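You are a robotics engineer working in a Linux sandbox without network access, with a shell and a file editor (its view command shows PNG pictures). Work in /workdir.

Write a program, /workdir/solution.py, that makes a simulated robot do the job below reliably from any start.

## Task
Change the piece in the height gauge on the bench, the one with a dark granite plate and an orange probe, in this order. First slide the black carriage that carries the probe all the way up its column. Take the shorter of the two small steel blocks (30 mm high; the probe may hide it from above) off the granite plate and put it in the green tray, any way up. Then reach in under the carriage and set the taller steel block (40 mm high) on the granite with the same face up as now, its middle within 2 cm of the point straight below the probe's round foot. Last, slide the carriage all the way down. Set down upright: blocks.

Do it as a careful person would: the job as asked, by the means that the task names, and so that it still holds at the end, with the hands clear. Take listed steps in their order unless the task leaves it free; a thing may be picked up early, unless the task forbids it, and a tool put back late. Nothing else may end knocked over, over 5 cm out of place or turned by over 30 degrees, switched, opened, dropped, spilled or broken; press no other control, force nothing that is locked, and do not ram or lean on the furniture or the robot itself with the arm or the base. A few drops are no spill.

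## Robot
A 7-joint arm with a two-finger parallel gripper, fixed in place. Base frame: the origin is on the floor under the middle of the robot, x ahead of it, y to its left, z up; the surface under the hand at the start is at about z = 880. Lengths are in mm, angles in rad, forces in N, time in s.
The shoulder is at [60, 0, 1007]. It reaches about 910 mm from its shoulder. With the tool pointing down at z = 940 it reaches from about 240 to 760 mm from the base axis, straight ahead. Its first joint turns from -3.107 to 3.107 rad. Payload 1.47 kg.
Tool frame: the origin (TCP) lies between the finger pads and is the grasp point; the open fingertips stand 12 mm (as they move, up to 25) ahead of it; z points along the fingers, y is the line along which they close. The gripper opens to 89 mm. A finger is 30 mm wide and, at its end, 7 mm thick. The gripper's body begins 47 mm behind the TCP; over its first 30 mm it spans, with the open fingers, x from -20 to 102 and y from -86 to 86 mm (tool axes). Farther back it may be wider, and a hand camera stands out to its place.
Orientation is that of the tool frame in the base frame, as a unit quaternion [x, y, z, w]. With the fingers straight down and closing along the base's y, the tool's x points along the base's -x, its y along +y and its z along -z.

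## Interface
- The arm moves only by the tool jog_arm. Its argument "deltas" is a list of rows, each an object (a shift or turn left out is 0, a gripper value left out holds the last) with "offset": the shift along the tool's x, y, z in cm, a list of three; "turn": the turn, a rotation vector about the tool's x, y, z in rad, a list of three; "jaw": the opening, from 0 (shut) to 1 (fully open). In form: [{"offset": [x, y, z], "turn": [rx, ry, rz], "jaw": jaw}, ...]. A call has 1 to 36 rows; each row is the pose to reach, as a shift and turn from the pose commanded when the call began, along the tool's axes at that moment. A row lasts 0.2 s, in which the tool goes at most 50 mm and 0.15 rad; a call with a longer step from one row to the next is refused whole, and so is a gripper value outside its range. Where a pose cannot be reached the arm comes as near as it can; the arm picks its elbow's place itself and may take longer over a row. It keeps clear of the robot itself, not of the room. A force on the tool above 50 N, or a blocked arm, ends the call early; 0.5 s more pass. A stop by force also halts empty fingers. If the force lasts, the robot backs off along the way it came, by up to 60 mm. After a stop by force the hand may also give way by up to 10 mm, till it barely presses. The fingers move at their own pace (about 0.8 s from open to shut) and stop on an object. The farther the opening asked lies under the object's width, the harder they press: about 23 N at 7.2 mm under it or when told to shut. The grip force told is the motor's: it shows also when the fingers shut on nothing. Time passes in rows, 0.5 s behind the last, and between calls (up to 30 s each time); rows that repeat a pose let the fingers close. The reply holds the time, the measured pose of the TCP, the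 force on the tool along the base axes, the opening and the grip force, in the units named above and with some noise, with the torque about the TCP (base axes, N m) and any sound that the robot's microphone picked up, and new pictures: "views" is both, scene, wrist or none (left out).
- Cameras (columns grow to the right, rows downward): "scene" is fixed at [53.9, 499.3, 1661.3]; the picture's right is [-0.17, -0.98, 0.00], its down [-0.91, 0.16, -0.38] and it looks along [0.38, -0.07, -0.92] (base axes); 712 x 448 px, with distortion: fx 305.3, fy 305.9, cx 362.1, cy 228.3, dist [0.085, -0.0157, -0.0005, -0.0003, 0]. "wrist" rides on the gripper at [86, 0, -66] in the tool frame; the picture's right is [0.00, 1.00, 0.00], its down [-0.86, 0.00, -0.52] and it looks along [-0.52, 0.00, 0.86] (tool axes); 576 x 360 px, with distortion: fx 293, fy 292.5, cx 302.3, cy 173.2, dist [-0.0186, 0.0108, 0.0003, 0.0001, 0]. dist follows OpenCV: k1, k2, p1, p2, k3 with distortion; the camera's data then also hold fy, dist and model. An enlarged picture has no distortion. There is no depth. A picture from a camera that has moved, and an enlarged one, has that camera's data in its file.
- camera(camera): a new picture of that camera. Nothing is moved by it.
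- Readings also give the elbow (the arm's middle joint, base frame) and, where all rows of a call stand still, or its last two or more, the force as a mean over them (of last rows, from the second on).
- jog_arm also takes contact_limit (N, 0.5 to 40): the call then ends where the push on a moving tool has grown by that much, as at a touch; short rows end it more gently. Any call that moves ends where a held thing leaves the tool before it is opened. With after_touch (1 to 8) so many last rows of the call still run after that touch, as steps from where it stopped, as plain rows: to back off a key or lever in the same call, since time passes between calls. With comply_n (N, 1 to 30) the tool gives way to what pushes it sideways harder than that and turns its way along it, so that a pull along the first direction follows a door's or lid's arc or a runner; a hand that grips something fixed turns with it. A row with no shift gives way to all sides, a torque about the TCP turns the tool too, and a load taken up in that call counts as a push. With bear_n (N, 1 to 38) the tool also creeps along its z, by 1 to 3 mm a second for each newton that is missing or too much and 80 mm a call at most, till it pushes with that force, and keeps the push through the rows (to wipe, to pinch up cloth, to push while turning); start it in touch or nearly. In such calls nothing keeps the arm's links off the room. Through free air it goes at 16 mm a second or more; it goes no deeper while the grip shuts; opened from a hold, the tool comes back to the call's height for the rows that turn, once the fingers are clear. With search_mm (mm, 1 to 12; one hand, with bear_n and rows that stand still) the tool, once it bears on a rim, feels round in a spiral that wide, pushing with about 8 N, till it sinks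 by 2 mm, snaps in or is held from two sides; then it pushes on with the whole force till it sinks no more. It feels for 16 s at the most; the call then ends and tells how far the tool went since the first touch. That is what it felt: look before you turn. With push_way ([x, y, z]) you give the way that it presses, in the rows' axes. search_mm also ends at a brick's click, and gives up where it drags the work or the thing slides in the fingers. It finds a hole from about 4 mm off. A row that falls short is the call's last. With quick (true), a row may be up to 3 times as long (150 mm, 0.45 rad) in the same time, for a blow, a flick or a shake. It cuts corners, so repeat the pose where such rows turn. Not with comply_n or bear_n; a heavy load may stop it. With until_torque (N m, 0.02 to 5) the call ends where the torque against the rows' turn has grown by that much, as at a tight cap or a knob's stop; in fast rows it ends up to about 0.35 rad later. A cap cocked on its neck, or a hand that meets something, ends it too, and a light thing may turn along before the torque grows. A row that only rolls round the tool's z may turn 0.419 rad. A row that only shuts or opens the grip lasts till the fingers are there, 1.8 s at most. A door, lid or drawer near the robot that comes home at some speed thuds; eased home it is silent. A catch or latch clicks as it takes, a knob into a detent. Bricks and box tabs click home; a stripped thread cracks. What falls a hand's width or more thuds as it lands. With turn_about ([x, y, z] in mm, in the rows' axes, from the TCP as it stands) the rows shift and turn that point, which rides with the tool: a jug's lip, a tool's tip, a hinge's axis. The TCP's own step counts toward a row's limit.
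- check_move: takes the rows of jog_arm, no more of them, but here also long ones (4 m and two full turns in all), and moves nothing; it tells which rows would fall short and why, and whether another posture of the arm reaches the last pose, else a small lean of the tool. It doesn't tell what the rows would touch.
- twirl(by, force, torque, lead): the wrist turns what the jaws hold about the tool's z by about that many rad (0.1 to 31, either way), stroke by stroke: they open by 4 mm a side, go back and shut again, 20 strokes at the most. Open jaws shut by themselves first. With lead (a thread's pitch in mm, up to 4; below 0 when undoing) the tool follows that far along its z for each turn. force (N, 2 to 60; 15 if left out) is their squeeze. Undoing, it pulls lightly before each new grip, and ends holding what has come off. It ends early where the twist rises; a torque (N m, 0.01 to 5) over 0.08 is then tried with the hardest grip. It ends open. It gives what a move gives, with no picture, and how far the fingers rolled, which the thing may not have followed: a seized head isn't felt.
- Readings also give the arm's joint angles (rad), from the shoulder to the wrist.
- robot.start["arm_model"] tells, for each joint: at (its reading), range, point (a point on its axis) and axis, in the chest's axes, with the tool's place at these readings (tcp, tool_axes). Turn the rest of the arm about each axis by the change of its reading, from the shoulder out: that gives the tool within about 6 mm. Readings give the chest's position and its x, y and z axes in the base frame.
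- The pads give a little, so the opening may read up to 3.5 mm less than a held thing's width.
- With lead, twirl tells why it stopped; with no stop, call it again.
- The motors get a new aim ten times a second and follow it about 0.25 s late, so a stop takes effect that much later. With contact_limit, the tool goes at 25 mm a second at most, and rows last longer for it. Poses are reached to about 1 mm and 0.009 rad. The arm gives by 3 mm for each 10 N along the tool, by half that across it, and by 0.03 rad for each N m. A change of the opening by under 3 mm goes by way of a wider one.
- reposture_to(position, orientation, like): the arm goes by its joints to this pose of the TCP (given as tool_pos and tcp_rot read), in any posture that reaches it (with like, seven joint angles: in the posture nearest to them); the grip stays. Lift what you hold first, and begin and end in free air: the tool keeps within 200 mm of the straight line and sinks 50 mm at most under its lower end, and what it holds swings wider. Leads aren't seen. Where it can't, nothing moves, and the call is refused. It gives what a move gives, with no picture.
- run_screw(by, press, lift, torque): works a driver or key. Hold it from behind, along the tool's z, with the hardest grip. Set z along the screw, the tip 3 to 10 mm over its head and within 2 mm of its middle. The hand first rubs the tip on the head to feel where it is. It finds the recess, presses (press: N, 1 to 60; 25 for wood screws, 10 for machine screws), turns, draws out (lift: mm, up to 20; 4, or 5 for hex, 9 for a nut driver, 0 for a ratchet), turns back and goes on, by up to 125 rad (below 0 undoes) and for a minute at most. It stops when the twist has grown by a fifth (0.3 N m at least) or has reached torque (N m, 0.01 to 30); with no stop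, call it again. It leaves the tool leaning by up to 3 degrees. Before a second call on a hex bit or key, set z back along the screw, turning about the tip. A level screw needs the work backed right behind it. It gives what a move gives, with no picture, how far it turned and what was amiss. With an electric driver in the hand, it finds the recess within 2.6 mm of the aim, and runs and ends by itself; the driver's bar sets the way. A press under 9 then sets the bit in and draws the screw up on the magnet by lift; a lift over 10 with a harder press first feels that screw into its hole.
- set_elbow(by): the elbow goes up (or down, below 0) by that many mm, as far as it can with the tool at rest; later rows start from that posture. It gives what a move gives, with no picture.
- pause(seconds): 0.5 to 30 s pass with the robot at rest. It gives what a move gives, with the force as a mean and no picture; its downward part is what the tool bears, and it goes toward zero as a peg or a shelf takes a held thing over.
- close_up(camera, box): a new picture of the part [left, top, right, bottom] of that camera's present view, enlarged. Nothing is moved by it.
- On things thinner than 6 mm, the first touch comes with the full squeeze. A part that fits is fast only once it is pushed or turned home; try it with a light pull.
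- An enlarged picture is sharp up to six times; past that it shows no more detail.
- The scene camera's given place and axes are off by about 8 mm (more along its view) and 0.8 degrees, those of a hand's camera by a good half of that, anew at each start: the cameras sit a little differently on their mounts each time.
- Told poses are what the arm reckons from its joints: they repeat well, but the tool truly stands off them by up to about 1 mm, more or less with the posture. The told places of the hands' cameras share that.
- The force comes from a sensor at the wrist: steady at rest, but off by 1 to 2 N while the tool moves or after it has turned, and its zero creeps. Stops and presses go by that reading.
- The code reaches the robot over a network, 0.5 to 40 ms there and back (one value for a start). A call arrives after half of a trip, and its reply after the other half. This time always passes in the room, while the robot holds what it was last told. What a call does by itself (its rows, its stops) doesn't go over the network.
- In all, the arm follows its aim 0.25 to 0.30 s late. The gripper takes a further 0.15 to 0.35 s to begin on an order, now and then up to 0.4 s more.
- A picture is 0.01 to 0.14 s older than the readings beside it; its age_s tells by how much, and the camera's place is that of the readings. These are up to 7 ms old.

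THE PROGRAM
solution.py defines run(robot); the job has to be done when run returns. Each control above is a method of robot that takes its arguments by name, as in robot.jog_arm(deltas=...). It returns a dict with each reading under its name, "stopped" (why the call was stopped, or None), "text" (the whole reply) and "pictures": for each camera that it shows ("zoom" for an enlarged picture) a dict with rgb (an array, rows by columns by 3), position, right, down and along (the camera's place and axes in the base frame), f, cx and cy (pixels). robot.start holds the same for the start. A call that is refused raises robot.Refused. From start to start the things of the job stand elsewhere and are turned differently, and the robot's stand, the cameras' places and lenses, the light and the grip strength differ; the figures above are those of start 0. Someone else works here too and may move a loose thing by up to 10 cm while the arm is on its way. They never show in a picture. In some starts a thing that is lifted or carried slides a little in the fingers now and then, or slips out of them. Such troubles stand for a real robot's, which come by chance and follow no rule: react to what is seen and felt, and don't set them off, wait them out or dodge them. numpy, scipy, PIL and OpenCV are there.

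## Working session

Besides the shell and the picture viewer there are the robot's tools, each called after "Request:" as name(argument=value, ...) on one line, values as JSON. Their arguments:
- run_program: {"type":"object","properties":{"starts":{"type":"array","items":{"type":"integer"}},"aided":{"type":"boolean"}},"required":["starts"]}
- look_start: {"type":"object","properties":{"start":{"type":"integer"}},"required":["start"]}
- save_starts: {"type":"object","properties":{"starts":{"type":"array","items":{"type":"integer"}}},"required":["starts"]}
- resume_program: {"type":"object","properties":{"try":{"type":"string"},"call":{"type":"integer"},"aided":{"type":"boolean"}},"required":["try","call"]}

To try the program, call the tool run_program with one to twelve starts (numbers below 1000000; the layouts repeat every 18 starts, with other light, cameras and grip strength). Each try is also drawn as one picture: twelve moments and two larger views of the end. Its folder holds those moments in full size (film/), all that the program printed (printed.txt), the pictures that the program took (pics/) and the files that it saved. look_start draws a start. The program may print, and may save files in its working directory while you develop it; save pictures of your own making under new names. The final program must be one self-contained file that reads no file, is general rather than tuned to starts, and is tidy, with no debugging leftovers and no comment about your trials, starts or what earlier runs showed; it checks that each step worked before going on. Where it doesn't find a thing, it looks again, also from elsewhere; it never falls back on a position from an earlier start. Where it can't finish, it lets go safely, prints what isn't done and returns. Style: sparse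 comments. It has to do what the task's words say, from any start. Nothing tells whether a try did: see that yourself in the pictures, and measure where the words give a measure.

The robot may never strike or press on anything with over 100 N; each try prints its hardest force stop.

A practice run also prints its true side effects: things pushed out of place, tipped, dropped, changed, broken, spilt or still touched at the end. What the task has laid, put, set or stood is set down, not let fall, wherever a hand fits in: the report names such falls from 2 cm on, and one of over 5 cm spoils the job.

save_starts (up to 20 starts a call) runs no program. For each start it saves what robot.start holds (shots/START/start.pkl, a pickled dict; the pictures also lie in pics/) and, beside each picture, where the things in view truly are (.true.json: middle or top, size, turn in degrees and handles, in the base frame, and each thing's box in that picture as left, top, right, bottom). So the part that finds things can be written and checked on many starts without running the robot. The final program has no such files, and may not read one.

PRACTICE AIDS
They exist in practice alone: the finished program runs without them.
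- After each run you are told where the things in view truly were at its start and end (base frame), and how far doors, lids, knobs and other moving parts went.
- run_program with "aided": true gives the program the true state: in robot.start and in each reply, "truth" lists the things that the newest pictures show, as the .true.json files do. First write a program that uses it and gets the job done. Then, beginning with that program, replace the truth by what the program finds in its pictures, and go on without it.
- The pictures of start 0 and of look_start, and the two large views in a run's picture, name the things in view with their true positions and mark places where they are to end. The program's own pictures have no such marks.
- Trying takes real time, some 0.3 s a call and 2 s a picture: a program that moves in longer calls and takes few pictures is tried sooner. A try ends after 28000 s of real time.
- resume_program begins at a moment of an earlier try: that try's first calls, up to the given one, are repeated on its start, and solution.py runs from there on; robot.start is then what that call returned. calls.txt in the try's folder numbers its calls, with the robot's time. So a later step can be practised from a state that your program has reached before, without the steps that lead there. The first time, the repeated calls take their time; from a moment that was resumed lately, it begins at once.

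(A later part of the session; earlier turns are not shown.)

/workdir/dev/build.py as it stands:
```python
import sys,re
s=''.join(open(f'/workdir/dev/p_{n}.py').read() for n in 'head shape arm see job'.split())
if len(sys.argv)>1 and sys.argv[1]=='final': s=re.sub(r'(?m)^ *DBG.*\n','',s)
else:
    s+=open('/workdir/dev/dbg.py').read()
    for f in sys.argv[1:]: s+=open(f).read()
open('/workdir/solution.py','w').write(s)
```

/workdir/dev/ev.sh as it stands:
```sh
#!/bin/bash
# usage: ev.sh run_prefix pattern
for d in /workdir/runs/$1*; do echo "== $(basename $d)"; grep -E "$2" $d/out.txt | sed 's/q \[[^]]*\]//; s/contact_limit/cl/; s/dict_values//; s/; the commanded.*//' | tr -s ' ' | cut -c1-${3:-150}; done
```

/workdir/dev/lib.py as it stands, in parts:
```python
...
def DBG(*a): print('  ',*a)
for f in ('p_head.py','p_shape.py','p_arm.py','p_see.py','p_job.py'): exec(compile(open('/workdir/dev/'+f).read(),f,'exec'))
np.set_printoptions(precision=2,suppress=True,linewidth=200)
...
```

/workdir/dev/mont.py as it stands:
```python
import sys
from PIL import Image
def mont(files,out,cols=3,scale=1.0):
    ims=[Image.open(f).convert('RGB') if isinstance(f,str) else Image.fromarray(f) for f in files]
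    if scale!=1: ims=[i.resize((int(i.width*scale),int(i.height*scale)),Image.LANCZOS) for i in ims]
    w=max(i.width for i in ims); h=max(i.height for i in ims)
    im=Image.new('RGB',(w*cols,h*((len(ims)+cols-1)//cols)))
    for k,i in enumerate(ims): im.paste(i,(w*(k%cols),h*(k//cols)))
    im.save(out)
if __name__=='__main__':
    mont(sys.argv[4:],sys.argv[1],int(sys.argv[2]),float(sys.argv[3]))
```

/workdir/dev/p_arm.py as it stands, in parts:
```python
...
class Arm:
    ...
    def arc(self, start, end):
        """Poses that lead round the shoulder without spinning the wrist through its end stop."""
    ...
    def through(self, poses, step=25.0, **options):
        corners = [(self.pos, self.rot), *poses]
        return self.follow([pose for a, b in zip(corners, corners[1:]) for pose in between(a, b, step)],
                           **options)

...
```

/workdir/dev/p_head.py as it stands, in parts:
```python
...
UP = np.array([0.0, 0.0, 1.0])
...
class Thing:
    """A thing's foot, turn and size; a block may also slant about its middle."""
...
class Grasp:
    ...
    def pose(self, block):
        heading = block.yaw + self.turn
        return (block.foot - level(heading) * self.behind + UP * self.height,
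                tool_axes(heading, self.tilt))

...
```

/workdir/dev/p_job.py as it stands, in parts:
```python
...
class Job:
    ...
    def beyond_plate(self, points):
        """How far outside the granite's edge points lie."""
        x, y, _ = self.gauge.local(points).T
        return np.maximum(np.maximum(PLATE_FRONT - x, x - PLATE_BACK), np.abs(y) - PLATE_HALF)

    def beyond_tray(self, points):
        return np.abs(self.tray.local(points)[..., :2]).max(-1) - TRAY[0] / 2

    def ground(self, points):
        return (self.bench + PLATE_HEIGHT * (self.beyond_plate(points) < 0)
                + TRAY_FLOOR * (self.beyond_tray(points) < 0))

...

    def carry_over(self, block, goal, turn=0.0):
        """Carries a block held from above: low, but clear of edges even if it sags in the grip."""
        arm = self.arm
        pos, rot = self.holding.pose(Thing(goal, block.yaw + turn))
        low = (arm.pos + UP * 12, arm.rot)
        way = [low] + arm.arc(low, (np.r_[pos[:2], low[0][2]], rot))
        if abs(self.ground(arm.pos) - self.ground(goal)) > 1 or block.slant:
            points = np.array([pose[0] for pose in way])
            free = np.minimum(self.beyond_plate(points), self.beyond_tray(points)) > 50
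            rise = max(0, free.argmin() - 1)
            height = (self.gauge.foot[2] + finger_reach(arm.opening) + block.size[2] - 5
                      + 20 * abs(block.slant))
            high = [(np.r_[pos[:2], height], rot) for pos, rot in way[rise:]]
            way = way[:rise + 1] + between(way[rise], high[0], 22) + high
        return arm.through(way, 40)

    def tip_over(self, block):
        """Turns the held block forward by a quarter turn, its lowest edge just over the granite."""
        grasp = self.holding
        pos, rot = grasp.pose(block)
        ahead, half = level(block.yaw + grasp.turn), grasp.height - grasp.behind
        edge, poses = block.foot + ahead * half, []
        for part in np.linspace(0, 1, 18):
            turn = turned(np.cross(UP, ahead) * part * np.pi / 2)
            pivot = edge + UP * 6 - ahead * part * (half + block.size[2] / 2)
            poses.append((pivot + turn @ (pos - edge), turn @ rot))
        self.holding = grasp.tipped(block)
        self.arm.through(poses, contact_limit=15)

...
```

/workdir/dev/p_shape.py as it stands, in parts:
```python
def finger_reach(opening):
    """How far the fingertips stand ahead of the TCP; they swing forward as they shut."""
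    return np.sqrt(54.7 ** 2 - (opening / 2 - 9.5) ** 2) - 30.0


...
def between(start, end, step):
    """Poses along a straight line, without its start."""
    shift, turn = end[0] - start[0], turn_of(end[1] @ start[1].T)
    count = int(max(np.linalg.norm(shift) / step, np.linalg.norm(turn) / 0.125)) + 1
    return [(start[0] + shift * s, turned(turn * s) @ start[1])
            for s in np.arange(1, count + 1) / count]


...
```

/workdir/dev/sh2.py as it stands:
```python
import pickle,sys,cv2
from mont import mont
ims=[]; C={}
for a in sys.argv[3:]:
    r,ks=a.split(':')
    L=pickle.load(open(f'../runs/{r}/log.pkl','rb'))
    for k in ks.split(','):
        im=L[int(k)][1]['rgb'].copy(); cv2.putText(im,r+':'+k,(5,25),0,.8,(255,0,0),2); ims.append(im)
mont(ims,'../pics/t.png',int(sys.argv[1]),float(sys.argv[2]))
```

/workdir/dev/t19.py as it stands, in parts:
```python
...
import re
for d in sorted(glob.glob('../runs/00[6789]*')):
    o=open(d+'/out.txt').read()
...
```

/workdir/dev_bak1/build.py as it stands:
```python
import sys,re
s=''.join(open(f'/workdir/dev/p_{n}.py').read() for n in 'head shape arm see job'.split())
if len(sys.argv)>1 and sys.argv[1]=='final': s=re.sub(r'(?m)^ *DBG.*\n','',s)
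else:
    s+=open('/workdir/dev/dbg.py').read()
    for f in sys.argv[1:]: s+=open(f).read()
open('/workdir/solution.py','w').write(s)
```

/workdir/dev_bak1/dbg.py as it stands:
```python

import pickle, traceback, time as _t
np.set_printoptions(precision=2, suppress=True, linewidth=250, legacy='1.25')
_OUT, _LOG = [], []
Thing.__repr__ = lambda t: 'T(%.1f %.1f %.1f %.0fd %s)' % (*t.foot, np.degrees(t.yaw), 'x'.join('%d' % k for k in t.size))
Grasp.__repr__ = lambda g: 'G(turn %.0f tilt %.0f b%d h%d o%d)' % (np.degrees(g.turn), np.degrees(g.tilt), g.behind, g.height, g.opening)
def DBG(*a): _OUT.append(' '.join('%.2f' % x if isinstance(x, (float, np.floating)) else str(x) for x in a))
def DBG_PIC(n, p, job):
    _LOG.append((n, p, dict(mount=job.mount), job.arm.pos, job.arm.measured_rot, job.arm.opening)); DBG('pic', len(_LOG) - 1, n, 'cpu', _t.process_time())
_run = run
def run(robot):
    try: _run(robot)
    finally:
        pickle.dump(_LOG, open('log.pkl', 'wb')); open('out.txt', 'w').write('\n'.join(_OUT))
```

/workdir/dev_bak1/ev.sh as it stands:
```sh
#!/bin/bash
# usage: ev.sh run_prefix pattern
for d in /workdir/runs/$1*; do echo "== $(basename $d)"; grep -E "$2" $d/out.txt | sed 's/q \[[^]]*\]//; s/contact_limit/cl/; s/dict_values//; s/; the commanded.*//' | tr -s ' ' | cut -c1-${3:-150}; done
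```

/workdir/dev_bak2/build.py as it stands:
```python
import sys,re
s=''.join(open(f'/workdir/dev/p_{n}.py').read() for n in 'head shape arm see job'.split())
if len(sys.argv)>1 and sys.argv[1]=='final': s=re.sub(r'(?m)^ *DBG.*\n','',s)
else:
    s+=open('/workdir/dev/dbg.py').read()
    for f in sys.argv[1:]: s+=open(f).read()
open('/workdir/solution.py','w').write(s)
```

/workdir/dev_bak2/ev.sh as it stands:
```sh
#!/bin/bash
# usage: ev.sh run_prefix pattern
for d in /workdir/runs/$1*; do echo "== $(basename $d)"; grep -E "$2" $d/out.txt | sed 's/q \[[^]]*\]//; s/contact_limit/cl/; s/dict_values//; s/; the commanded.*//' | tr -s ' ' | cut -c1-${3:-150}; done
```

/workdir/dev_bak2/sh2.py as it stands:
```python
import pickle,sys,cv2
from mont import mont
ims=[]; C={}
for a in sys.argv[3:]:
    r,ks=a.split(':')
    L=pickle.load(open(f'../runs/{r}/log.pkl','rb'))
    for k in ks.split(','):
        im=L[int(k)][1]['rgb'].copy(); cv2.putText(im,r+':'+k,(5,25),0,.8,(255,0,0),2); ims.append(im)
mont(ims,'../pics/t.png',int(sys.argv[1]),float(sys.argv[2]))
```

View /workdir/runs/012_start115/film.png

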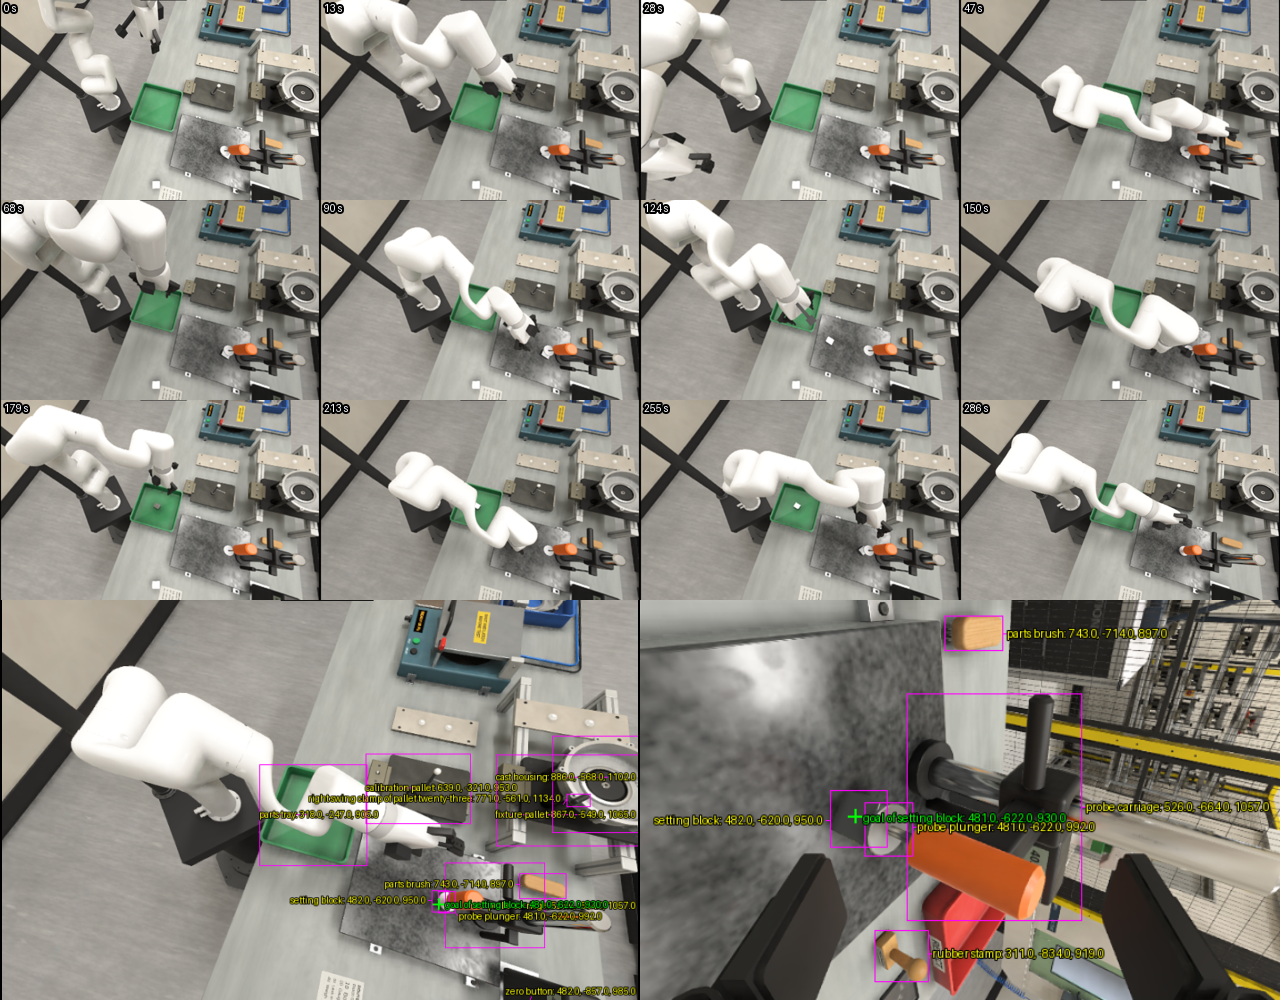

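Request:
run_program(starts=[117,118,119,120,121,122,123,125,112,124])

```text
start 117: the program ran to its end; ended at 276 s after 182 calls; force stops 0; side effects: none; picture: runs/013_start117/film.png
truly, at the start (base frame, mm): probe carriage middle [664.0, 526.0, 1107.0], slid to 40.0 (shut 0.0, open 90.0); setting block middle [622.0, 481.0, 945.0], turned -45.0 degrees; parts tray middle [247.0, 318.0, 905.0], turned -45.0 degrees; setting block middle [527.0, 188.0, 900.0], turned -170.0 degrees; probe spot top [622.0, 481.0, 930.0], turned -45.0 degrees
truly, at the end (base frame, mm): probe carriage middle [664.0, 526.0, 1057.0], slid to 90.0 (shut 0.0, open 90.0); setting block middle [251.0, 319.0, 899.0], turned -46.0 degrees; parts tray middle [247.0, 318.0, 905.0], turned -45.0 degrees; setting block middle [623.0, 481.0, 950.0], turned -166.0 degrees; probe spot top [622.0, 481.0, 930.0], turned -45.0 degrees; probe plunger middle [622.0, 481.0, 992.0], slid to 40.0 (shut 0.0, open 60.0); right swing clamp of pallet twenty-three middle [561.0, 771.0, 1134.0], turned to 0.0 degrees (shut 0.0, open 95.0); calibration pallet middle [320.0, 639.0, 953.0], turned -45.0 degrees; zero button middle [856.0, 482.0, 985.0], slid to -0.0 (shut 0.0, open 3.0); parts brush middle [714.0, 743.0, 897.0], turned 43.0 degrees; fixture pallet middle [549.0, 867.0, 1065.0], turned -45.0 degrees; rubber stamp middle [834.0, 311.0, 919.0], turned -45.0 degrees; cast housing middle [567.0, 886.0, 1102.0], turned -27.0 degrees; route card middle [704.0, 131.0, 880.0], turned -42.0 degrees
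truly, parts that move: probe carriage slides from 0 (shut) to 90 (open) mm: 40 at the start, -0 to 90 on the way, 90 at the end; probe plunger slides from 0 (shut) to 60 (open) mm: -0 at the start, -0 to 40 on the way, 40 at the end; right swing clamp of pallet twenty-three turns from 0 (shut) to 95 (open) degrees: 0 at the start, 0 to 0 on the way, 0 at the end; zero button slides from 0 (shut) to 3 (open) mm: -0 at the start, -0 to -0 on the way, -0 at the end; spray bottle trigger turns from 0 (shut) to 20 (open) degrees: -0 at the start, -0 to -0 on the way, -0 at the end
Done: short block in the tray, tall block under the probe, carriage down.

start 118: the program ran to its end; ended at 254 s after 162 calls; force stops 0; side effects: none; picture: runs/013_start118/film.png
truly, at the start (base frame, mm): probe carriage middle [664.0, 526.0, 1107.0], slid to 40.0 (shut 0.0, open 90.0); setting block middle [639.0, 480.0, 945.0], turned 23.0 degrees; parts tray middle [247.0, 318.0, 905.0], turned -45.0 degrees; setting block middle [459.0, 284.0, 900.0], turned 180.0 degrees; probe spot top [622.0, 481.0, 930.0], turned -45.0 degrees
truly, at the end (base frame, mm): probe carriage middle [664.0, 526.0, 1057.0], slid to 90.0 (shut 0.0, open 90.0); setting block middle [249.0, 323.0, 899.0], turned 23.0 degrees; parts tray middle [247.0, 318.0, 905.0], turned -45.0 degrees; setting block middle [621.0, 484.0, 950.0], turned -166.0 degrees; probe spot top [622.0, 481.0, 930.0], turned -45.0 degrees; probe plunger middle [622.0, 481.0, 992.0], slid to 40.0 (shut 0.0, open 60.0); calibration pallet middle [320.0, 639.0, 953.0], turned -45.0 degrees; zero button middle [856.0, 482.0, 985.0], slid to -0.0 (shut 0.0, open 3.0); parts brush middle [714.0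, 743.0, 897.0], turned 43.0 degrees; rubber stamp middle [834.0, 311.0, 919.0], turned -45.0 degrees
truly, parts that move: probe carriage slides from 0 (shut) to 90 (open) mm: 40 at the start, -0 to 90 on the way, 90 at the end; probe plunger slides from 0 (shut) to 60 (open) mm: -0 at the start, -0 to 40 on the way, 40 at the end; zero button slides from 0 (shut) to 3 (open) mm: -0 at the start, -0 to -0 on the way, -0 at the end; right swing clamp of pallet twenty-three turns from 0 (shut) to 95 (open) degrees: 0 at the start, 0 to 0 on the way, 0 at the end; spray bottle trigger turns from 0 (shut) to 20 (open) degrees: -0 at the start, -0 to -0 on the way, -0 at the end
Done: short block in the tray, tall block under the probe, carriage down.

start 119: the program ran to its end; ended at 288 s after 196 calls; force stops 0; side effects: none; picture: runs/013_start119/film.png
truly, at the start (base frame, mm): probe carriage middle [841.0, 102.0, 1107.0], slid to 40.0 (shut 0.0, open 90.0); setting block middle [780.0, 100.0, 945.0], turned -90.0 degrees; parts tray middle [400.0, 250.0, 905.0], turned -90.0 degrees; setting block middle [338.0, -210.0, 900.0], turned -158.0 degrees; probe spot top [780.0, 100.0, 930.0], turned -90.0 degrees
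truly, at the end (base frame, mm): probe carriage middle [841.0, 102.0, 1057.0], slid to 90.0 (shut 0.0, open 90.0); setting block middle [405.0, 248.0, 899.0], turned -90.0 degrees; parts tray middle [400.0, 250.0, 905.0], turned -90.0 degrees; setting block middle [779.0, 99.0, 950.0], turned -174.0 degrees; probe spot top [780.0, 100.0, 930.0], turned -90.0 degrees; probe plunger middle [780.0, 100.0, 992.0], slid to 40.0 (shut 0.0, open 60.0); calibration pallet middle [678.0, 425.0, 953.0], turned -90.0 degrees; parts brush middle [1030.0, 220.0, 897.0], turned -2.0 degrees; rubber stamp middle [810.0, -170.0, 919.0], turned -90.0 degrees
truly, parts that move: probe carriage slides from 0 (shut) to 90 (open) mm: 40 at the start, -0 to 90 on the way, 90 at the end; probe plunger slides from 0 (shut) to 60 (open) mm: -0 at the start, -0 to 40 on the way, 40 at the end; zero button slides from 0 (shut) to 3 (open) mm: -0 at the start, -0 to -0 on the way, -0 at the end; spray bottle trigger turns from 0 (shut) to 20 (open) degrees: -0 at the start, -0 to -0 on the way, -0 at the end
Done: short block in the tray, tall block under the probe, carriage down.

start 120: the program ran to its end; ended at 281 s after 183 calls; force stops 0; side effects: none; picture: runs/013_start120/film.png
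truly, at the start (base frame, mm): probe carriage middle [841.0, 102.0, 1107.0], slid to 40.0 (shut 0.0, open 90.0); setting block middle [783.0, 87.0, 945.0], turned -25.0 degrees; parts tray middle [400.0, 250.0, 905.0], turned -90.0 degrees; setting block middle [420.0, 48.0, 900.0], turned -105.0 degrees; probe spot top [780.0, 100.0, 930.0], turned -90.0 degrees
truly, at the end (base frame, mm): probe carriage middle [841.0, 102.0, 1057.0], slid to 90.0 (shut 0.0, open 90.0); setting block middle [395.0, 256.0, 899.0], turned -25.0 degrees; parts tray middle [400.0, 250.0, 905.0], turned -90.0 degrees; setting block middle [778.0, 100.0, 950.0], turned -106.0 degrees; probe spot top [780.0, 100.0, 930.0], turned -90.0 degrees; probe plunger middle [780.0, 100.0, 992.0], slid to 40.0 (shut 0.0, open 60.0); calibration pallet middle [678.0, 425.0, 953.0], turned -90.0 degrees; parts brush middle [1030.0, 220.0, 897.0], turned -2.0 degrees; rubber stamp middle [810.0, -170.0, 919.0], turned -90.0 degrees
truly, parts that move: probe carriage slides from 0 (shut) to 90 (open) mm: 40 at the start, -0 to 90 on the way, 90 at the end; probe plunger slides from 0 (shut) to 60 (open) mm: -0 at the start, -0 to 40 on the way, 40 at the end; spray bottle trigger turns from 0 (shut) to 20 (open) degrees: -0 at the start, -0 to -0 on the way, -0 at the end; zero button slides from 0 (shut) to 3 (open) mm: -0 at the start, -0 to -0 on the way, -0 at the end; right swing clamp of pallet twenty-three turns from 0 (shut) to 95 (open) degrees: 0 at the start, 0 to 0 on the way, 0 at the end
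Done: short block in the tray, tall block under the probe, carriage down.

start 121: the program ran to its end; ended at 255 s after 161 calls; force stops 0; side effects: none; picture: runs/013_start121/film.png
truly, at the start (base frame, mm): probe carriage middle [593.0, 525.0, 1107.0], slid to 40.0 (shut 0.0, open 90.0); setting block middle [567.0, 475.0, 945.0], turned -155.0 degrees; parts tray middle [177.0, 318.0, 905.0], turned -45.0 degrees; setting block middle [332.0, 132.0, 900.0], turned 136.0 degrees; probe spot top [552.0, 481.0, 930.0], turned -45.0 degrees
truly, at the end (base frame, mm): probe carriage middle [593.0, 525.0, 1057.0], slid to 90.0 (shut 0.0, open 90.0); setting block middle [175.0, 315.0, 899.0], turned -156.0 degrees; parts tray middle [177.0, 318.0, 905.0], turned -45.0 degrees; setting block middle [553.0, 480.0, 950.0], turned 108.0 degrees; probe spot top [552.0, 481.0, 930.0], turned -45.0 degrees; probe plunger middle [552.0, 481.0, 992.0], slid to 40.0 (shut 0.0, open 60.0); right swing clamp of pallet twenty-three middle [491.0, 770.0, 1134.0], turned to 0.0 degrees (shut 0.0, open 95.0); calibration pallet middle [250.0, 639.0, 953.0], turned -45.0 degrees; zero button middle [786.0, 482.0, 985.0], slid to -0.0 (shut 0.0, open 3.0); parts brush middle [643.0, 742.0, 897.0], turned 43.0 degrees; fixture pallet middle [478.0, 867.0, 1065.0], turned -45.0 degrees; rubber stamp middle [764.0, 311.0, 919.0], turned -45.0 degrees; cast housing middle [497.0, 886.0, 1102.0], turned -27.0 degrees
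truly, parts that move: probe carriage slides from 0 (shut) to 90 (open) mm: 40 at the start, -0 to 90 on the way, 90 at the end; probe plunger slides from 0 (shut) to 60 (open) mm: -0 at the start, -0 to 40 on the way, 40 at the end; zero button slides from 0 (shut) to 3 (open) mm: -0 at the start, -0 to -0 on the way, -0 at the end; spray bottle trigger turns from 0 (shut) to 20 (open) degrees: -0 at the start, -0 to -0 on the way, -0 at the end; right swing clamp of pallet twenty-three turns from 0 (shut) to 95 (open) degrees: 0 at the start, 0 to 0 on the way, 0 at the end
Done: short block in the tray, tall block under the probe, carriage down.

start 122: the program ran to its end; ended at 239 s after 160 calls; force stops 0; side effects: none; picture: runs/013_start122/film.png
truly, at the start (base frame, mm): probe carriage middle [522.0, 596.0, 1107.0], slid to 40.0 (shut 0.0, open 90.0); setting block middle [481.0, 552.0, 945.0], turned -45.0 degrees; parts tray middle [117.0, 342.0, 905.0], turned -44.0 degrees; setting block middle [341.0, 246.0, 900.0], turned 108.0 degrees; probe spot top [481.0, 552.0, 930.0], turned -45.0 degrees; probe plunger middle [481.0, 552.0, 1002.0], slid to -0.0 (shut 0.0, open 60.0)
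truly, at the end (base frame, mm): probe carriage middle [522.0, 596.0, 1057.0], slid to 90.0 (shut 0.0, open 90.0); setting block middle [119.0, 344.0, 899.0], turned -45.0 degrees; parts tray middle [117.0, 342.0, 905.0], turned -44.0 degrees; setting block middle [480.0, 551.0, 950.0], turned 119.0 degrees; probe spot top [481.0, 552.0, 930.0], turned -45.0 degrees; probe plunger middle [481.0, 552.0, 992.0], slid to 40.0 (shut 0.0, open 60.0); right swing clamp of pallet twenty-three middle [420.0, 841.0, 1134.0], turned to 0.0 degrees (shut 0.0, open 95.0); calibration pallet middle [179.0, 710.0, 953.0], turned -45.0 degrees; zero button middle [715.0, 553.0, 985.0], slid to -0.0 (shut 0.0, open 3.0); parts brush middle [572.0, 813.0, 897.0], turned 43.0 degrees; fixture pallet middle [407.0, 938.0, 1065.0], turned -45.0 degrees; cast housing middle [426.0, 957.0, 1102.0], turned -27.0 degrees; rubber stamp middle [693.0, 382.0, 919.0], turned -45.0 degrees
truly, parts that move: probe carriage slides from 0 (shut) to 90 (open) mm: 40 at the start, -0 to 90 on the way, 90 at the end; probe plunger slides from 0 (shut) to 60 (open) mm: -0 at the start, -0 to 40 on the way, 40 at the end; right swing clamp of pallet twenty-three turns from 0 (shut) to 95 (open) degrees: 0 at the start, 0 to 0 on the way, 0 at the end; zero button slides from 0 (shut) to 3 (open) mm: -0 at the start, -0 to -0 on the way, -0 at the end; spray bottle trigger turns from 0 (shut) to 20 (open) degrees: -0 at the start, -0 to -0 on the way, -0 at the end; left swing clamp of pallet twenty-three turns from 0 (shut) to 95 (open) degrees: 0 at the start, 0 to 0 on the way, 0 at the end
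Done: short block in the tray, tall block under the probe, carriage down.

start 123: the program ran to its end; ended at 445 s after 296 calls; force stops 0; side effects: pass tray tipped; pass tray on the floor; pass tray was pushed out of place; comparator carriage was not taken as far as it goes; picture: runs/013_start123/film.png
truly, at the start (base frame, mm): probe carriage middle [841.0, 102.0, 1107.0], slid to 40.0 (shut 0.0, open 90.0); setting block middle [776.0, 108.0, 945.0], turned -9.0 degrees; parts tray middle [361.0, 195.0, 905.0], turned 2.0 degrees; setting block middle [342.0, -209.0, 900.0], turned -135.0 degrees; probe spot top [780.0, 100.0, 930.0], turned -90.0 degrees
truly, at the end (base frame, mm): probe carriage middle [841.0, 102.0, 1147.0], slid to -0.0 (shut 0.0, open 90.0); setting block middle [620.0, 99.0, 947.0], turned 103.0 degrees; parts tray middle [-117.0, 512.0, 25.0], turned 32.0 degrees; setting block middle [342.0, -209.0, 900.0], turned -135.0 degrees; probe spot top [780.0, 100.0, 930.0], turned -90.0 degrees
truly, parts that move: probe carriage slides from 0 (shut) to 90 (open) mm: 40 at the start, -0 to 40 on the way, -0 at the end; probe plunger slides from 0 (shut) to 60 (open) mm: -0 at the start, -0 to -0 on the way, -0 at the end; zero button slides from 0 (shut) to 3 (open) mm: -0 at the start, -0 to -0 on the way, -0 at the end; right swing clamp of pallet twenty-three turns from 0 (shut) to 95 (open) degrees: 0 at the start, 0 to 0 on the way, 0 at the end; spray bottle trigger turns from 0 (shut) to 20 (open) degrees: -0 at the start, -0 to -0 on the way, -0 at the end
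Could not put the short block in the tray: the green tray was not found
Could not put the short block in the tray: the green tray was not found
Could not put the short block in the tray: the green tray was not found
Not done: put the short block in the tray; set the tall block under the probe; slide the carriage down

start 125: the program ran to its end; ended at 272 s after 182 calls; force stops 0; side effects: none; picture: runs/013_start125/film.png
truly, at the start (base frame, mm): probe carriage middle [452.0, 667.0, 1107.0], slid to 40.0 (shut 0.0, open 90.0); setting block middle [418.0, 636.0, 945.0], turned -176.0 degrees; parts tray middle [27.0, 447.0, 905.0], turned 47.0 degrees; setting block middle [280.0, 250.0, 900.0], turned -19.0 degrees; probe spot top [410.0, 622.0, 930.0], turned -45.0 degrees
truly, at the end (base frame, mm): probe carriage middle [452.0, 667.0, 1057.0], slid to 90.0 (shut 0.0, open 90.0); setting block middle [31.0, 448.0, 899.0], turned -174.0 degrees; parts tray middle [27.0, 447.0, 905.0], turned 47.0 degrees; setting block middle [411.0, 623.0, 950.0], turned -51.0 degrees; probe spot top [410.0, 622.0, 930.0], turned -45.0 degrees; probe plunger middle [410.0, 622.0, 992.0], slid to 40.0 (shut 0.0, open 60.0); right swing clamp of pallet twenty-three middle [350.0, 912.0, 1134.0], turned to 0.0 degrees (shut 0.0, open 95.0); calibration pallet middle [109.0, 780.0, 953.0], turned -45.0 degrees; zero button middle [645.0, 623.0, 985.0], slid to -0.0 (shut 0.0, open 3.0); parts brush middle [502.0, 884.0, 897.0], turned 43.0 degrees; fixture pallet middle [337.0, 1009.0, 1065.0], turned -45.0 degrees; rubber stamp middle [622.0, 453.0, 919.0], turned -45.0 degrees; cast housing middle [356.0, 1027.0, 1102.0], turned -27.0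 degrees
truly, parts that move: probe carriage slides from 0 (shut) to 90 (open) mm: 40 at the start, -0 to 90 on the way, 90 at the end; probe plunger slides from 0 (shut) to 60 (open) mm: -0 at the start, -0 to 40 on the way, 40 at the end; zero button slides from 0 (shut) to 3 (open) mm: -0 at the start, -0 to -0 on the way, -0 at the end; spray bottle trigger turns from 0 (shut) to 20 (open) degrees: -0 at the start, -0 to -0 on the way, -0 at the end; left swing clamp of pallet twenty-three turns from 0 (shut) to 95 (open) degrees: 0 at the start, 0 to 0 on the way, 0 at the end; right swing clamp of pallet twenty-three turns from 0 (shut) to 95 (open) degrees: 0 at the start, 0 to 0 on the way, 0 at the end
Done: short block in the tray, tall block under the probe, carriage down.

start 112: the program ran to its end; ended at 285 s after 187 calls; force stops 0; side effects: none; picture: runs/013_start112/film.png
truly, at the start (base frame, mm): probe carriage middle [841.0, -98.0, 1107.0], slid to 40.0 (shut 0.0, open 90.0); setting block middle [768.0, -94.0, 945.0], turned -61.0 degrees; parts tray middle [391.0, -22.0, 905.0], turned 8.0 degrees; setting block middle [336.0, -326.0, 900.0], turned -97.0 degrees; probe spot top [780.0, -100.0, 930.0], turned -90.0 degrees
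truly, at the end (base frame, mm): probe carriage middle [841.0, -98.0, 1057.0], slid to 90.0 (shut 0.0, open 90.0); setting block middle [386.0, -21.0, 899.0], turned -66.0 degrees; parts tray middle [391.0, -22.0, 905.0], turned 8.0 degrees; setting block middle [780.0, -101.0, 950.0], turned -126.0 degrees; probe spot top [780.0, -100.0, 930.0], turned -90.0 degrees; probe plunger middle [780.0, -100.0, 992.0], slid to 40.0 (shut 0.0, open 60.0); right swing clamp of pallet twenty-three middle [942.0, 147.0, 1134.0], turned to 0.0 degrees (shut 0.0, open 95.0); calibration pallet middle [679.0, 225.0, 953.0], turned -90.0 degrees; zero button middle [946.0, -265.0, 985.0], slid to -0.0 (shut 0.0, open 3.0); parts brush middle [1030.0, 20.0, 897.0], turned -2.0 degrees; fixture pallet middle [1002.0, 225.0, 1065.0], turned -90.0 degrees; cast housing middle [1028.0, 225.0, 1102.0], turned -72.0 degrees; rubber stamp middle [810.0, -370.0, 919.0], turned -90.0 degrees
truly, parts that move: probe carriage slides from 0 (shut) to 90 (open) mm: 40 at the start, -0 to 90 on the way, 90 at the end; probe plunger slides from 0 (shut) to 60 (open) mm: -0 at the start, -0 to 40 on the way, 40 at the end; right swing clamp of pallet twenty-three turns from 0 (shut) to 95 (open) degrees: 0 at the start, 0 to 0 on the way, 0 at the end; spray bottle trigger turns from 0 (shut) to 20 (open) degrees: -0 at the start, -0 to -0 on the way, -0 at the end; left swing clamp of pallet twenty-three turns from 0 (shut) to 95 (open) degrees: 0 at the start, 0 to 0 on the way, 0 at the end; zero button slides from 0 (shut) to 3 (open) mm: -0 at the start, -0 to -0 on the way, -0 at the end
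Done: short block in the tray, tall block under the probe, carriage down.

start 124: the simulator could not run this start; take another
```

```bash
cd /workdir/dev && ./ev.sh 013_start123 '.' 170 | sed -n '/STEP put the short/,$p' | grep -vE '^(travel|candidate)' | sed 's/ err \[[^]]*\]//; s/ cpu.*//; s/ None$//' | head -90
```

```text
STEP put the short block in the tray
jog 9 {} [ 704.4 132. 1085.8] 0.00 F [-0.9 -0.5 0.8] 88.80
pic 10 w
pic 11 z
jog 28 {} [ 650.1 44.3 1155.5] 0.00 F [-0.6 0.6 -0.5] 88.80
jog 11 {} [ 745.6 31.9 1087.3] 0.00 F [-1.2 -0.1 -0.1] 88.80
pic 12 w
pic 13 z
BLOCK 0.96 T(775.5 107.4 929.1 171d 35x30x30) 2 [0.96, 0.51, 0.3, 0.57, 0.48]
GRASP G(turn 180 tilt 42 b13 h33 o54) 7.00
jog 27 {} [ 647.9 82.9 1077.9] 0.00 F [-0.3 0.3 0. ] 88.80
jog 17 {} [ 684.4 122.2 1042. ] 0.00 F [-1.5 -0.5 1.4] 88.80
pic 14 w
pic 15 z
CONFIRM 0.45 0.92 [ 0.33 -0.27 0. ] 0.76
grip 54 54.00 [ 684.6 121.2 1041.8] [-1.3 -0.5 1.1]
jog 4 {} [713.3 117.4 977.8] 0.00 F [-1.7 -0.8 1.1] 54.00
pic 16 w
CONFIRM 0.25 0.76 [ 2.2 -0.82 0.32] 0.00
jog 14 {'cl': 6} [763.1 109.6 962.1] 0.00 F [ 0.1 -0.1 -0.3] 54.00
grip 0 30.00 [763. 109.7 962.1] [0.3 0.3 0.1]
jog 35 {'cl': 12} [606.3 100.2 966.9] 0.00 F [2. 0.5 4.3] 30.00
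jog 10 {'cl': 5} [605.8 100.2 966.9] 0.00 F [-0.2 0. 2.2] 30.00 stopped in row 4: the force on the tool changed by as much as was asked
grip 54 53.60 [605.9 100.2 967. ] [ 0.1 0.1 -0.3]
jog 8 {} [ 526.5 112. 1046.1] 0.00 F [-0.2 -0.2 -0.1] 53.60
grip 89.00 88.40 [ 526.6 112.1 1046.4] [-0.1 0.1 -0.2]
pic 17 w
pic 18 z
jog 8 {} [ 589.9 146.1 1096.8] 0.00 F [ 0.1 0.3 -0.6] 88.40
jog 1 {} [ 588.5 145.5 1094.1] 0.00 F [ 0.1 0. -0.7] 88.40
jog 1 {} [ 588.5 145.9 1096.8] 0.00 F [ 0. 0.4 -0.8] 88.40
pic 19 w
pic 20 z
BLOCK 0.99 T(624.9 95.9 929.1 171d 35x30x30) 2 [0.99, 0.6, 0.49, 0.61, 0.35]
GRASP G(turn 0 tilt 0 b0 h29 o54) 7.00
jog 21 {} [ 635. 94.8 1067.9] 0.00 F [ 0.1 1.6 -2.1] 88.40
pic 21 w
pic 22 z
CONFIRM 0.45 0.93 [0.27 0.27 0. ] -0.10
grip 54 53.60 [ 635.5 94.5 1068.3] [ 0.5 1.9 -1.9]
jog 3 {} [ 624.8 96.4 1013. ] 0.01 F [ 0.6 1.5 -1.8] 53.60
pic 23 w
CONFIRM 0.25 0.89 [0.4 0.12 1.53] 0.00
jog 14 {'cl': 6} [625. 96.2 958.2] 0.01 F [ 0.1 -0.2 0.3] 53.60
grip 0 30.00 [625. 96.4 958.3] [-0.2 0.9 0.5]
jog 12 {} [364.2 194. 979.1] 0.00 F [-0.3 -0.1 0.2] 30.00
pic 24 w
over tray 0 38
jog 11 {} [620.2 98.8 984.9] 0.01 F [-3.1 0.9 6.5] 30.00
jog 21 {'cl': 5} [620.9 97.8 985.2] 0.00 F [ 0.2 0. -2. ] 30.00 stopped in row 3: the force on the tool changed by as much as was asked
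grip 54 53.60 [618.3 98.5 983.7] [-0.1 0.5 -0.2]
jog 8 {} [ 628.5 96.2 1093. ] 0.00 F [0.3 0. 0.1] 53.60
grip 89.00 88.40 [ 628.5 96.2 1093.4] [ 0.2 0. -0.1]
jog 6 {} [ 452.1 185.9 1161.8] 0.01 F [ 0.2 0.2 -0.1] 88.40
pic 25 w
TRAY 0.00
jog 10 {} [ 392.9 316.1 1146.8] 0.00 F [-0.2 -0.6 0.1] 88.40
pic 26 w
TRAY 0.00
jog 10 {} [ 456.5 49.9 1220.2] 0.01 F [ 0.3 -0.2 -0.8] 88.40
pic 27 w
TRAY 0.00
jog 6 {} [ 432.5 -146.7 1219.6] 0.01 F [ 0.6 -0.4 -0.1] 88.40
pic 28 w
TRAY 0.00
jog 11 {} [ 384. 234.6 1220.5] 0.00 F [ 0.4 -0.5 0.3] 88.40
pic 29 w
TRAY 0.00
jog 6 {} [ 231.6 360.9 1219.7] 0.00 F [ 0.9 -0.8 0.2] 88.40
pic 30 w
TRAY 0.00
jog 22 {} [ 317. -306.4 1220.7] 0.01 F [ 0.5 -0.3 -0.2] 88.40
pic 31 w
TRAY 0.00
jog 7 {} [ 98.6 -397.9 1219.6] 0.00 F [ 0.5 -0.4 0.4] 88.40
pic 32 w
TRAY 0.00
jog 30 {} [ 147.5 390. 1220.2] 0.01 F [ 0.2 -0.5 0.5] 88.40
jog 4 {} [ -2.4 394.7 1219.8] 0.01 F [ 0.2 -1.2 0.5] 88.40
pic 33 w
TRAY 0.00
jog 17 {} [ 456.1 51. 1219.7] 0.01 F [1.2 0.3 0. ] 88.40
pic 34 w
TRAY 0.00
jog 6 {} [ 432.2 -146.9 1220.2] 0.01 F [ 1. -0.8 0.5] 88.40
pic 35 w
TRAY 0.00
jog 11 {} [ 383.5 235.1 1220. ] 0.01 F [ 1.1 -0.8 0.2] 88.40
pic 36 w
TRAY 0.00
```

View /workdir/runs/013_start123/film.png

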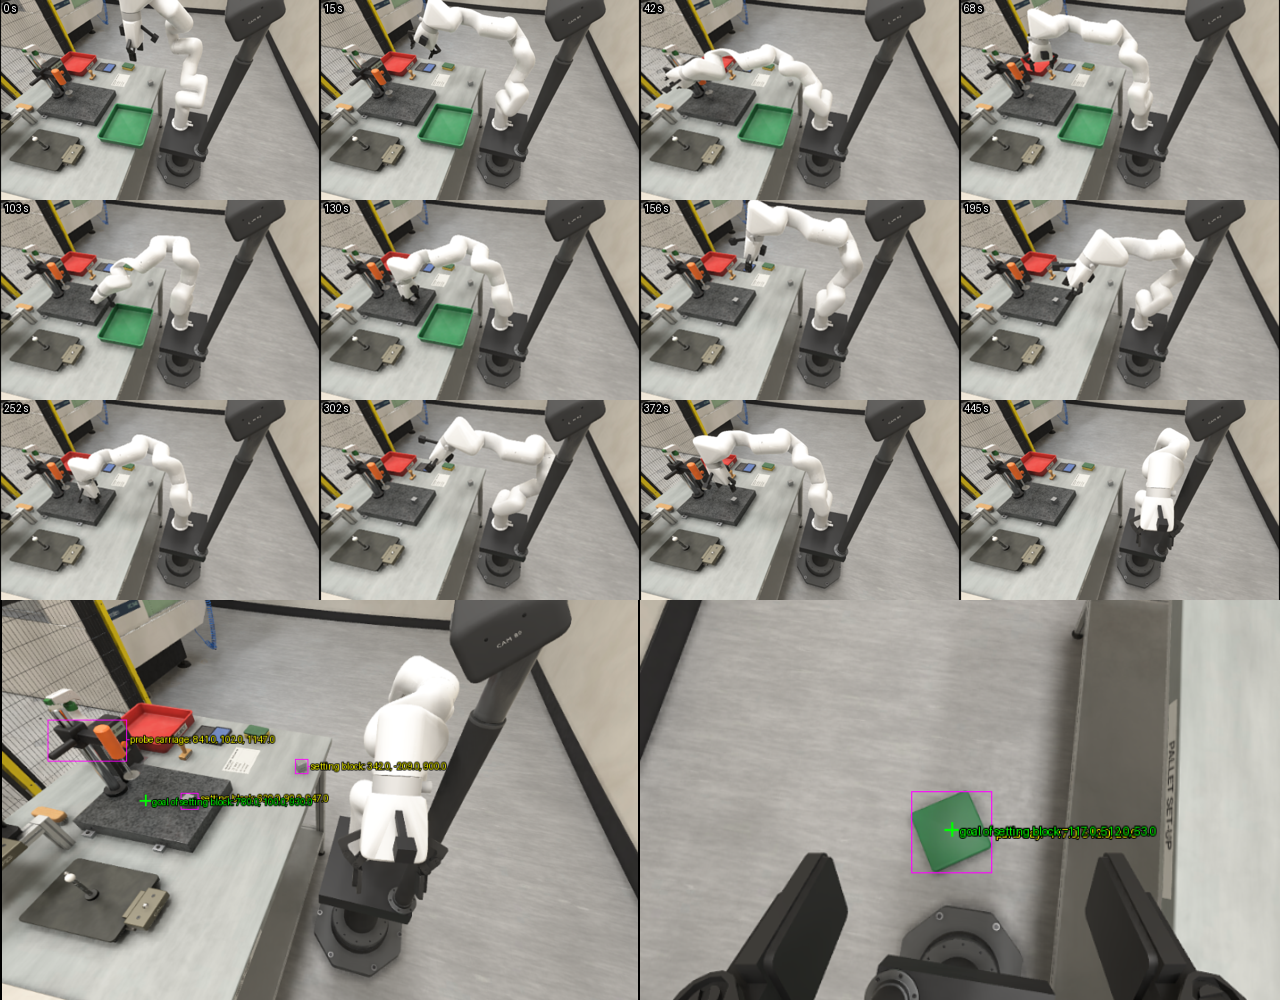

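```bash
cd /workdir/dev && ./ev.sh 013_start121 'over tray|pic' | grep -B1 'over tray'; python3 sh2.py 2 1 013_start123:23,24 013_start121:23,24
```

```text
pic 24 w cpu 8.93
over tray 33 33
```

View /workdir/pics/t.png

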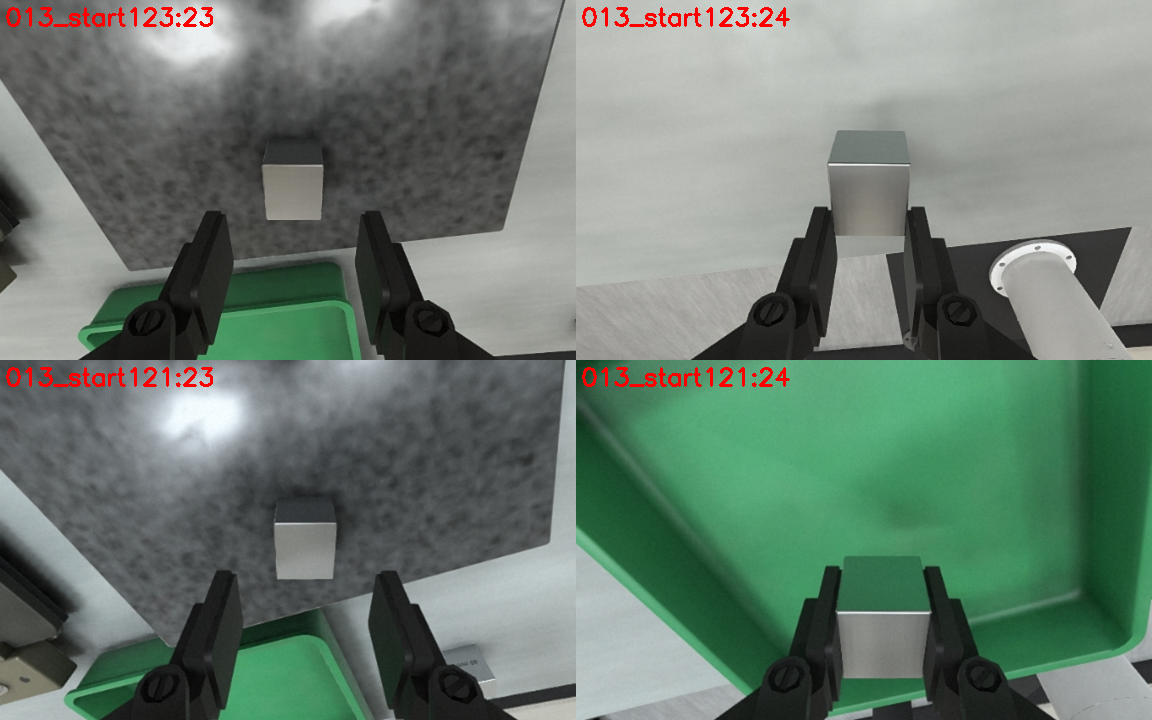

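```bash
cd /workdir/dev && python3 - <<'E'
j=open('p_job.py').read()
old=j[j.index('    def carry_over'):j.index('    def tip_over')]
new='''    def carry_over(self, block, goal, turn=0.0):
        """Carries a block held from above: low, but clear of edges even if it slides to the tips."""
        arm = self.arm
        pos, rot = self.holding.pose(Thing(goal, block.yaw + turn))
        low = (arm.pos + UP * 12, arm.rot)
        way = [low] + arm.arc(low, (np.r_[pos[:2], low[0][2]], rot))
        if abs(self.ground(arm.pos) - self.ground(goal)) > 1 or block.slant:
            points = np.array([pose[0] for pose in way])
            plate, tray = self.beyond_plate(points), self.beyond_tray(points)
            rise = max(0, (np.minimum(plate, tray) > 50).argmin() - 1)
            height = (self.gauge.foot[2] + finger_reach(arm.opening) + block.size[2]
                      + 20 * abs(block.slant) + (9 if tray.min() < 30 else -5))
            high = [(np.r_[pos[:2], height], rot) for pos, rot in way[rise:]]
            way = way[:rise + 1] + between(way[rise], high[0], 22) + high
        return arm.through(way, 40)

'''
j=j.replace(old,new); open('p_job.py','w').write(j)
E
for d in ../runs/0{06,07,12,13}*; do grep -B1 -H 'left the tool' $d/out.txt | sed 's/q \[[^]]*\]//; s/; the comm.*//; s/..\/runs\///; s/out.txt//' | tr -s ' ' | cut -c1-190; done; echo; ./ev.sh '01[23]' "contact_limit': 5" 100 | sed 's/F \[.*//; s/jog .*err//' | tr '\n' ' ' | sed 's/==/\n/g'
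```

```text
006_start11/-grip 0 30.00 [ 338.4 -209.4 909.1] [-0.1 -0.1 0. ]
006_start11/:jog 20 {} [524.2 -97.3 990.5] err [-115.54 -197.84 0.65] 0.40 F [-0.2 0.9 0. ] 0.00 stopped in row 15: the held thing left the tool
--
006_start11/-grip 0 30.00 [ 440.5 -176.2 908.8] [0.1 0.2 0.3]
006_start11/:jog 16 {} [ 446.1 -174.5 990.8] err [-193.64 -275.04 0.95] 0.75 F [ 1.7 1.2 -0.6] 0.00 stopped in row 7: the held thing left the tool
--
006_start11/-grip 0 30.00 [ 440.2 -176.4 909. ] [ 0.3 -0.3 0.5]
006_start11/:jog 16 {} [ 468.6 -157. 989.9] err [-171.14 -257.54 0.05] 0.69 F [ 0.8 1.8 -1.7] 0.00 stopped in row 8: the held thing left the tool
006_start5/-grip 0 29.90 [422.4 126.9 910.8] [-0.3 0.2 0.3]
006_start5/:jog 15 {} [426.8 142.7 989.7] err [ -25.82 -308. -1.68] 0.37 F [-2.6 2. -1.6] 0.00 stopped in row 7: the held thing left the tool
007_start17/-grip 0 29.90 [279.7 251.3 909.6] [-0.1 0.4 -0.2]
007_start17/:jog 13 {} [286.9 281.4 989.4] err [ -23.07 -242.83 -0.22] 0.57 F [-2.7 1.7 -0.9] 0.00 stopped in row 8: the held thing left the tool
007_start3/-grip 0 30.00 [452.3 384. 960.8] [-0.7 -0.8 0. ]
007_start3/:jog 12 {} [269.2 353.9 981.8] err [109.68 65.45 0.21] 0.00 F [-1.1 2.6 2. ] 0.00 stopped in row 10: the held thing left the tool
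007_start5/-grip 0 29.90 [452.4 450.8 960.9] [-0.1 0.6 0.2]
007_start5/:jog 11 {} [270.9 431.4 981.5] err [91.12 44.43 0.2 ] 0.01 F [-2. 2.6 1.6] 0.00 stopped in row 9: the held thing left the tool
--
007_start5/-grip 0 29.90 [422.4 127.9 910.8] [ 0.4 -0.2 0.8]
007_start5/:jog 15 {} [444.4 185. 991.5] err [ -8.44 -265.51 0.2 ] 0.31 F [-2.3 -0.2 -1.9] 0.00 stopped in row 9: the held thing left the tool
012_start108/-grip 0 29.90 [437.8 437.9 959.1] [0. 0.2 0.2]
012_start108/:jog 11 {} [287.5 431.2 980.9] err [109.61 42.09 1.09] 0.01 F [-1.2 2. 1.7] 0.00 stopped in row 9: the held thing left the tool
012_start114/-over tray 34 40
012_start114/:jog 11 {} [ 318.1 -243.2 978.8] err [-48.73 267.94 0.83] 0.00 F [0.3 0.2 0.1] 0.00 stopped in row 1: the held thing left the tool
013_start119/-grip 0 30.00 [ 338.7 -210. 909.1] [0.3 0.1 0.2]
013_start119/:jog 20 {} [ 479.8 -128.1 920.6] err [-141.13 -227.43 -69.43] 0.52 F [ 0.8 4.5 -0.6] 0.00 stopped in row 9: the held thing left the tool


 012_start108  [0.2 0.2 7.72] 0.01   [-0.4 0.2 7.22] 0.00   [ 0. -0.4 25.22] 0.01   [-0.1 0. 6.62] 0.01  
 012_start109  [-0.6 -0.6 7.79] 0.00   [-0.1 0.5 7.49] 0.00   [-0.6 -0.5 7.09] 0.00   [-0.6 0. 7.69] 0.00  
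 012_start110  [0.3 0. 7.19] 0.00   [0.3 0.1 6.39] 0.00   [-0.4 0.3 6.49] 0.00   [ 0.4 -0.5 6.99] 0.01  
 012_start111  [ 0.6 -0.2 7.42] 0.01   [ 0.3 0. 10.32] 0.00   [0.5 0.6 6.92] 0.00   [-0.1 -0.1 10.42] 0.00  
 012_start113  [-0.1 -0.2 6.92] 0.00   [0. 0.2 6.82] 0.00   [-1.2 0.4 7.42] 0.00   [-0.5 0.7 7.72] 0.00  
 012_start114  [-0.7 0.1 6.7] 0.01   [ 0.5 -0.1 7. ] 0.00   [-0.1 -0.4 7.3] 0.01   [0.6 0.3 7.1] 0.00  
 012_start115  [ 0.3 -0.7 6.94] 0.00   [0. 0. 7.14] 0.00   [ 0.9 -0.3 7.04] 0.00   [ 0. -0.3 6.94] 0.01  
 012_start116  [-0.1 0. 7.05] 0.01   [-0.2 -0.3 6.65] 0.00   [0.3 0.2 6.35] 0.00   [-0.4 -0.2 8.05] 0.01  
 013_start112  [-0.1 0.4 7.2] 0.00   [0.2 0.3 7.3] 0.00   [ 0.4 -0.2 6.7] 0.00   [0. 0.7 6.3] 0.00  
 013_start117  [ 0.1 -0.2 7.14] 0.01   [-0.4 -0.3 6.94] 0.00   [0.3 0.5 7.44] 0.00   [ 0.5 -0.1 6.94] 0.00  
 013_start118  [ 0.6 -0.1 7.35] 0.00   [-0.2 -0.5 7.45] 0.00   [0.6 0. 6.65] 0.00   [-0.8 0.4 6.75] 0.00  
 013_start119  [-0.8 0.1 13.09] 0.01   [ 0. -0.1 7.29] 0.00   [-0.2 0.1 33.69] 0.00   [-0.2 0.1 7.09] 0.00  
 013_start120  [ 0. 0. 10.68] 0.00   [ 0.3 -0.1 8.88] 0.01   [-0.2 -0.3 6.88] 0.00   [ 0.1 -0.1 6.88] 0.00  
 013_start121  [-0.2 -0.3 6.97] 0.00   [-0.4 0.4 6.27] 0.00   [0.4 0. 7.47] 0.01   [0.2 0.2 7.67] 0.00  
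 013_start122  [0.1 0. 7.29] 0.01   [0.2 0.4 6.79] 0.00   [ 0.1 -0.3 7.09] 0.00   [-0.1 -0.4 6.99] 0.00  
 013_start123  [-0.5 0. 11.83] 0.00   [ 0.7 -1. 34.13] 0.00   [0.3 0. 6.63] 0.00   [-0.1 -1. 9.73] 0.00  
 013_start125  [-0.4 -0.8 7.08] 0.00   [0. 0.7 7.18] 0.01   [-0.3 0.1 6.68] 0.01   [-0.2 0.1 7.38] 0.00  
```

```bash
cd /workdir/dev && python3 build.py
```

```text
(no output)
```

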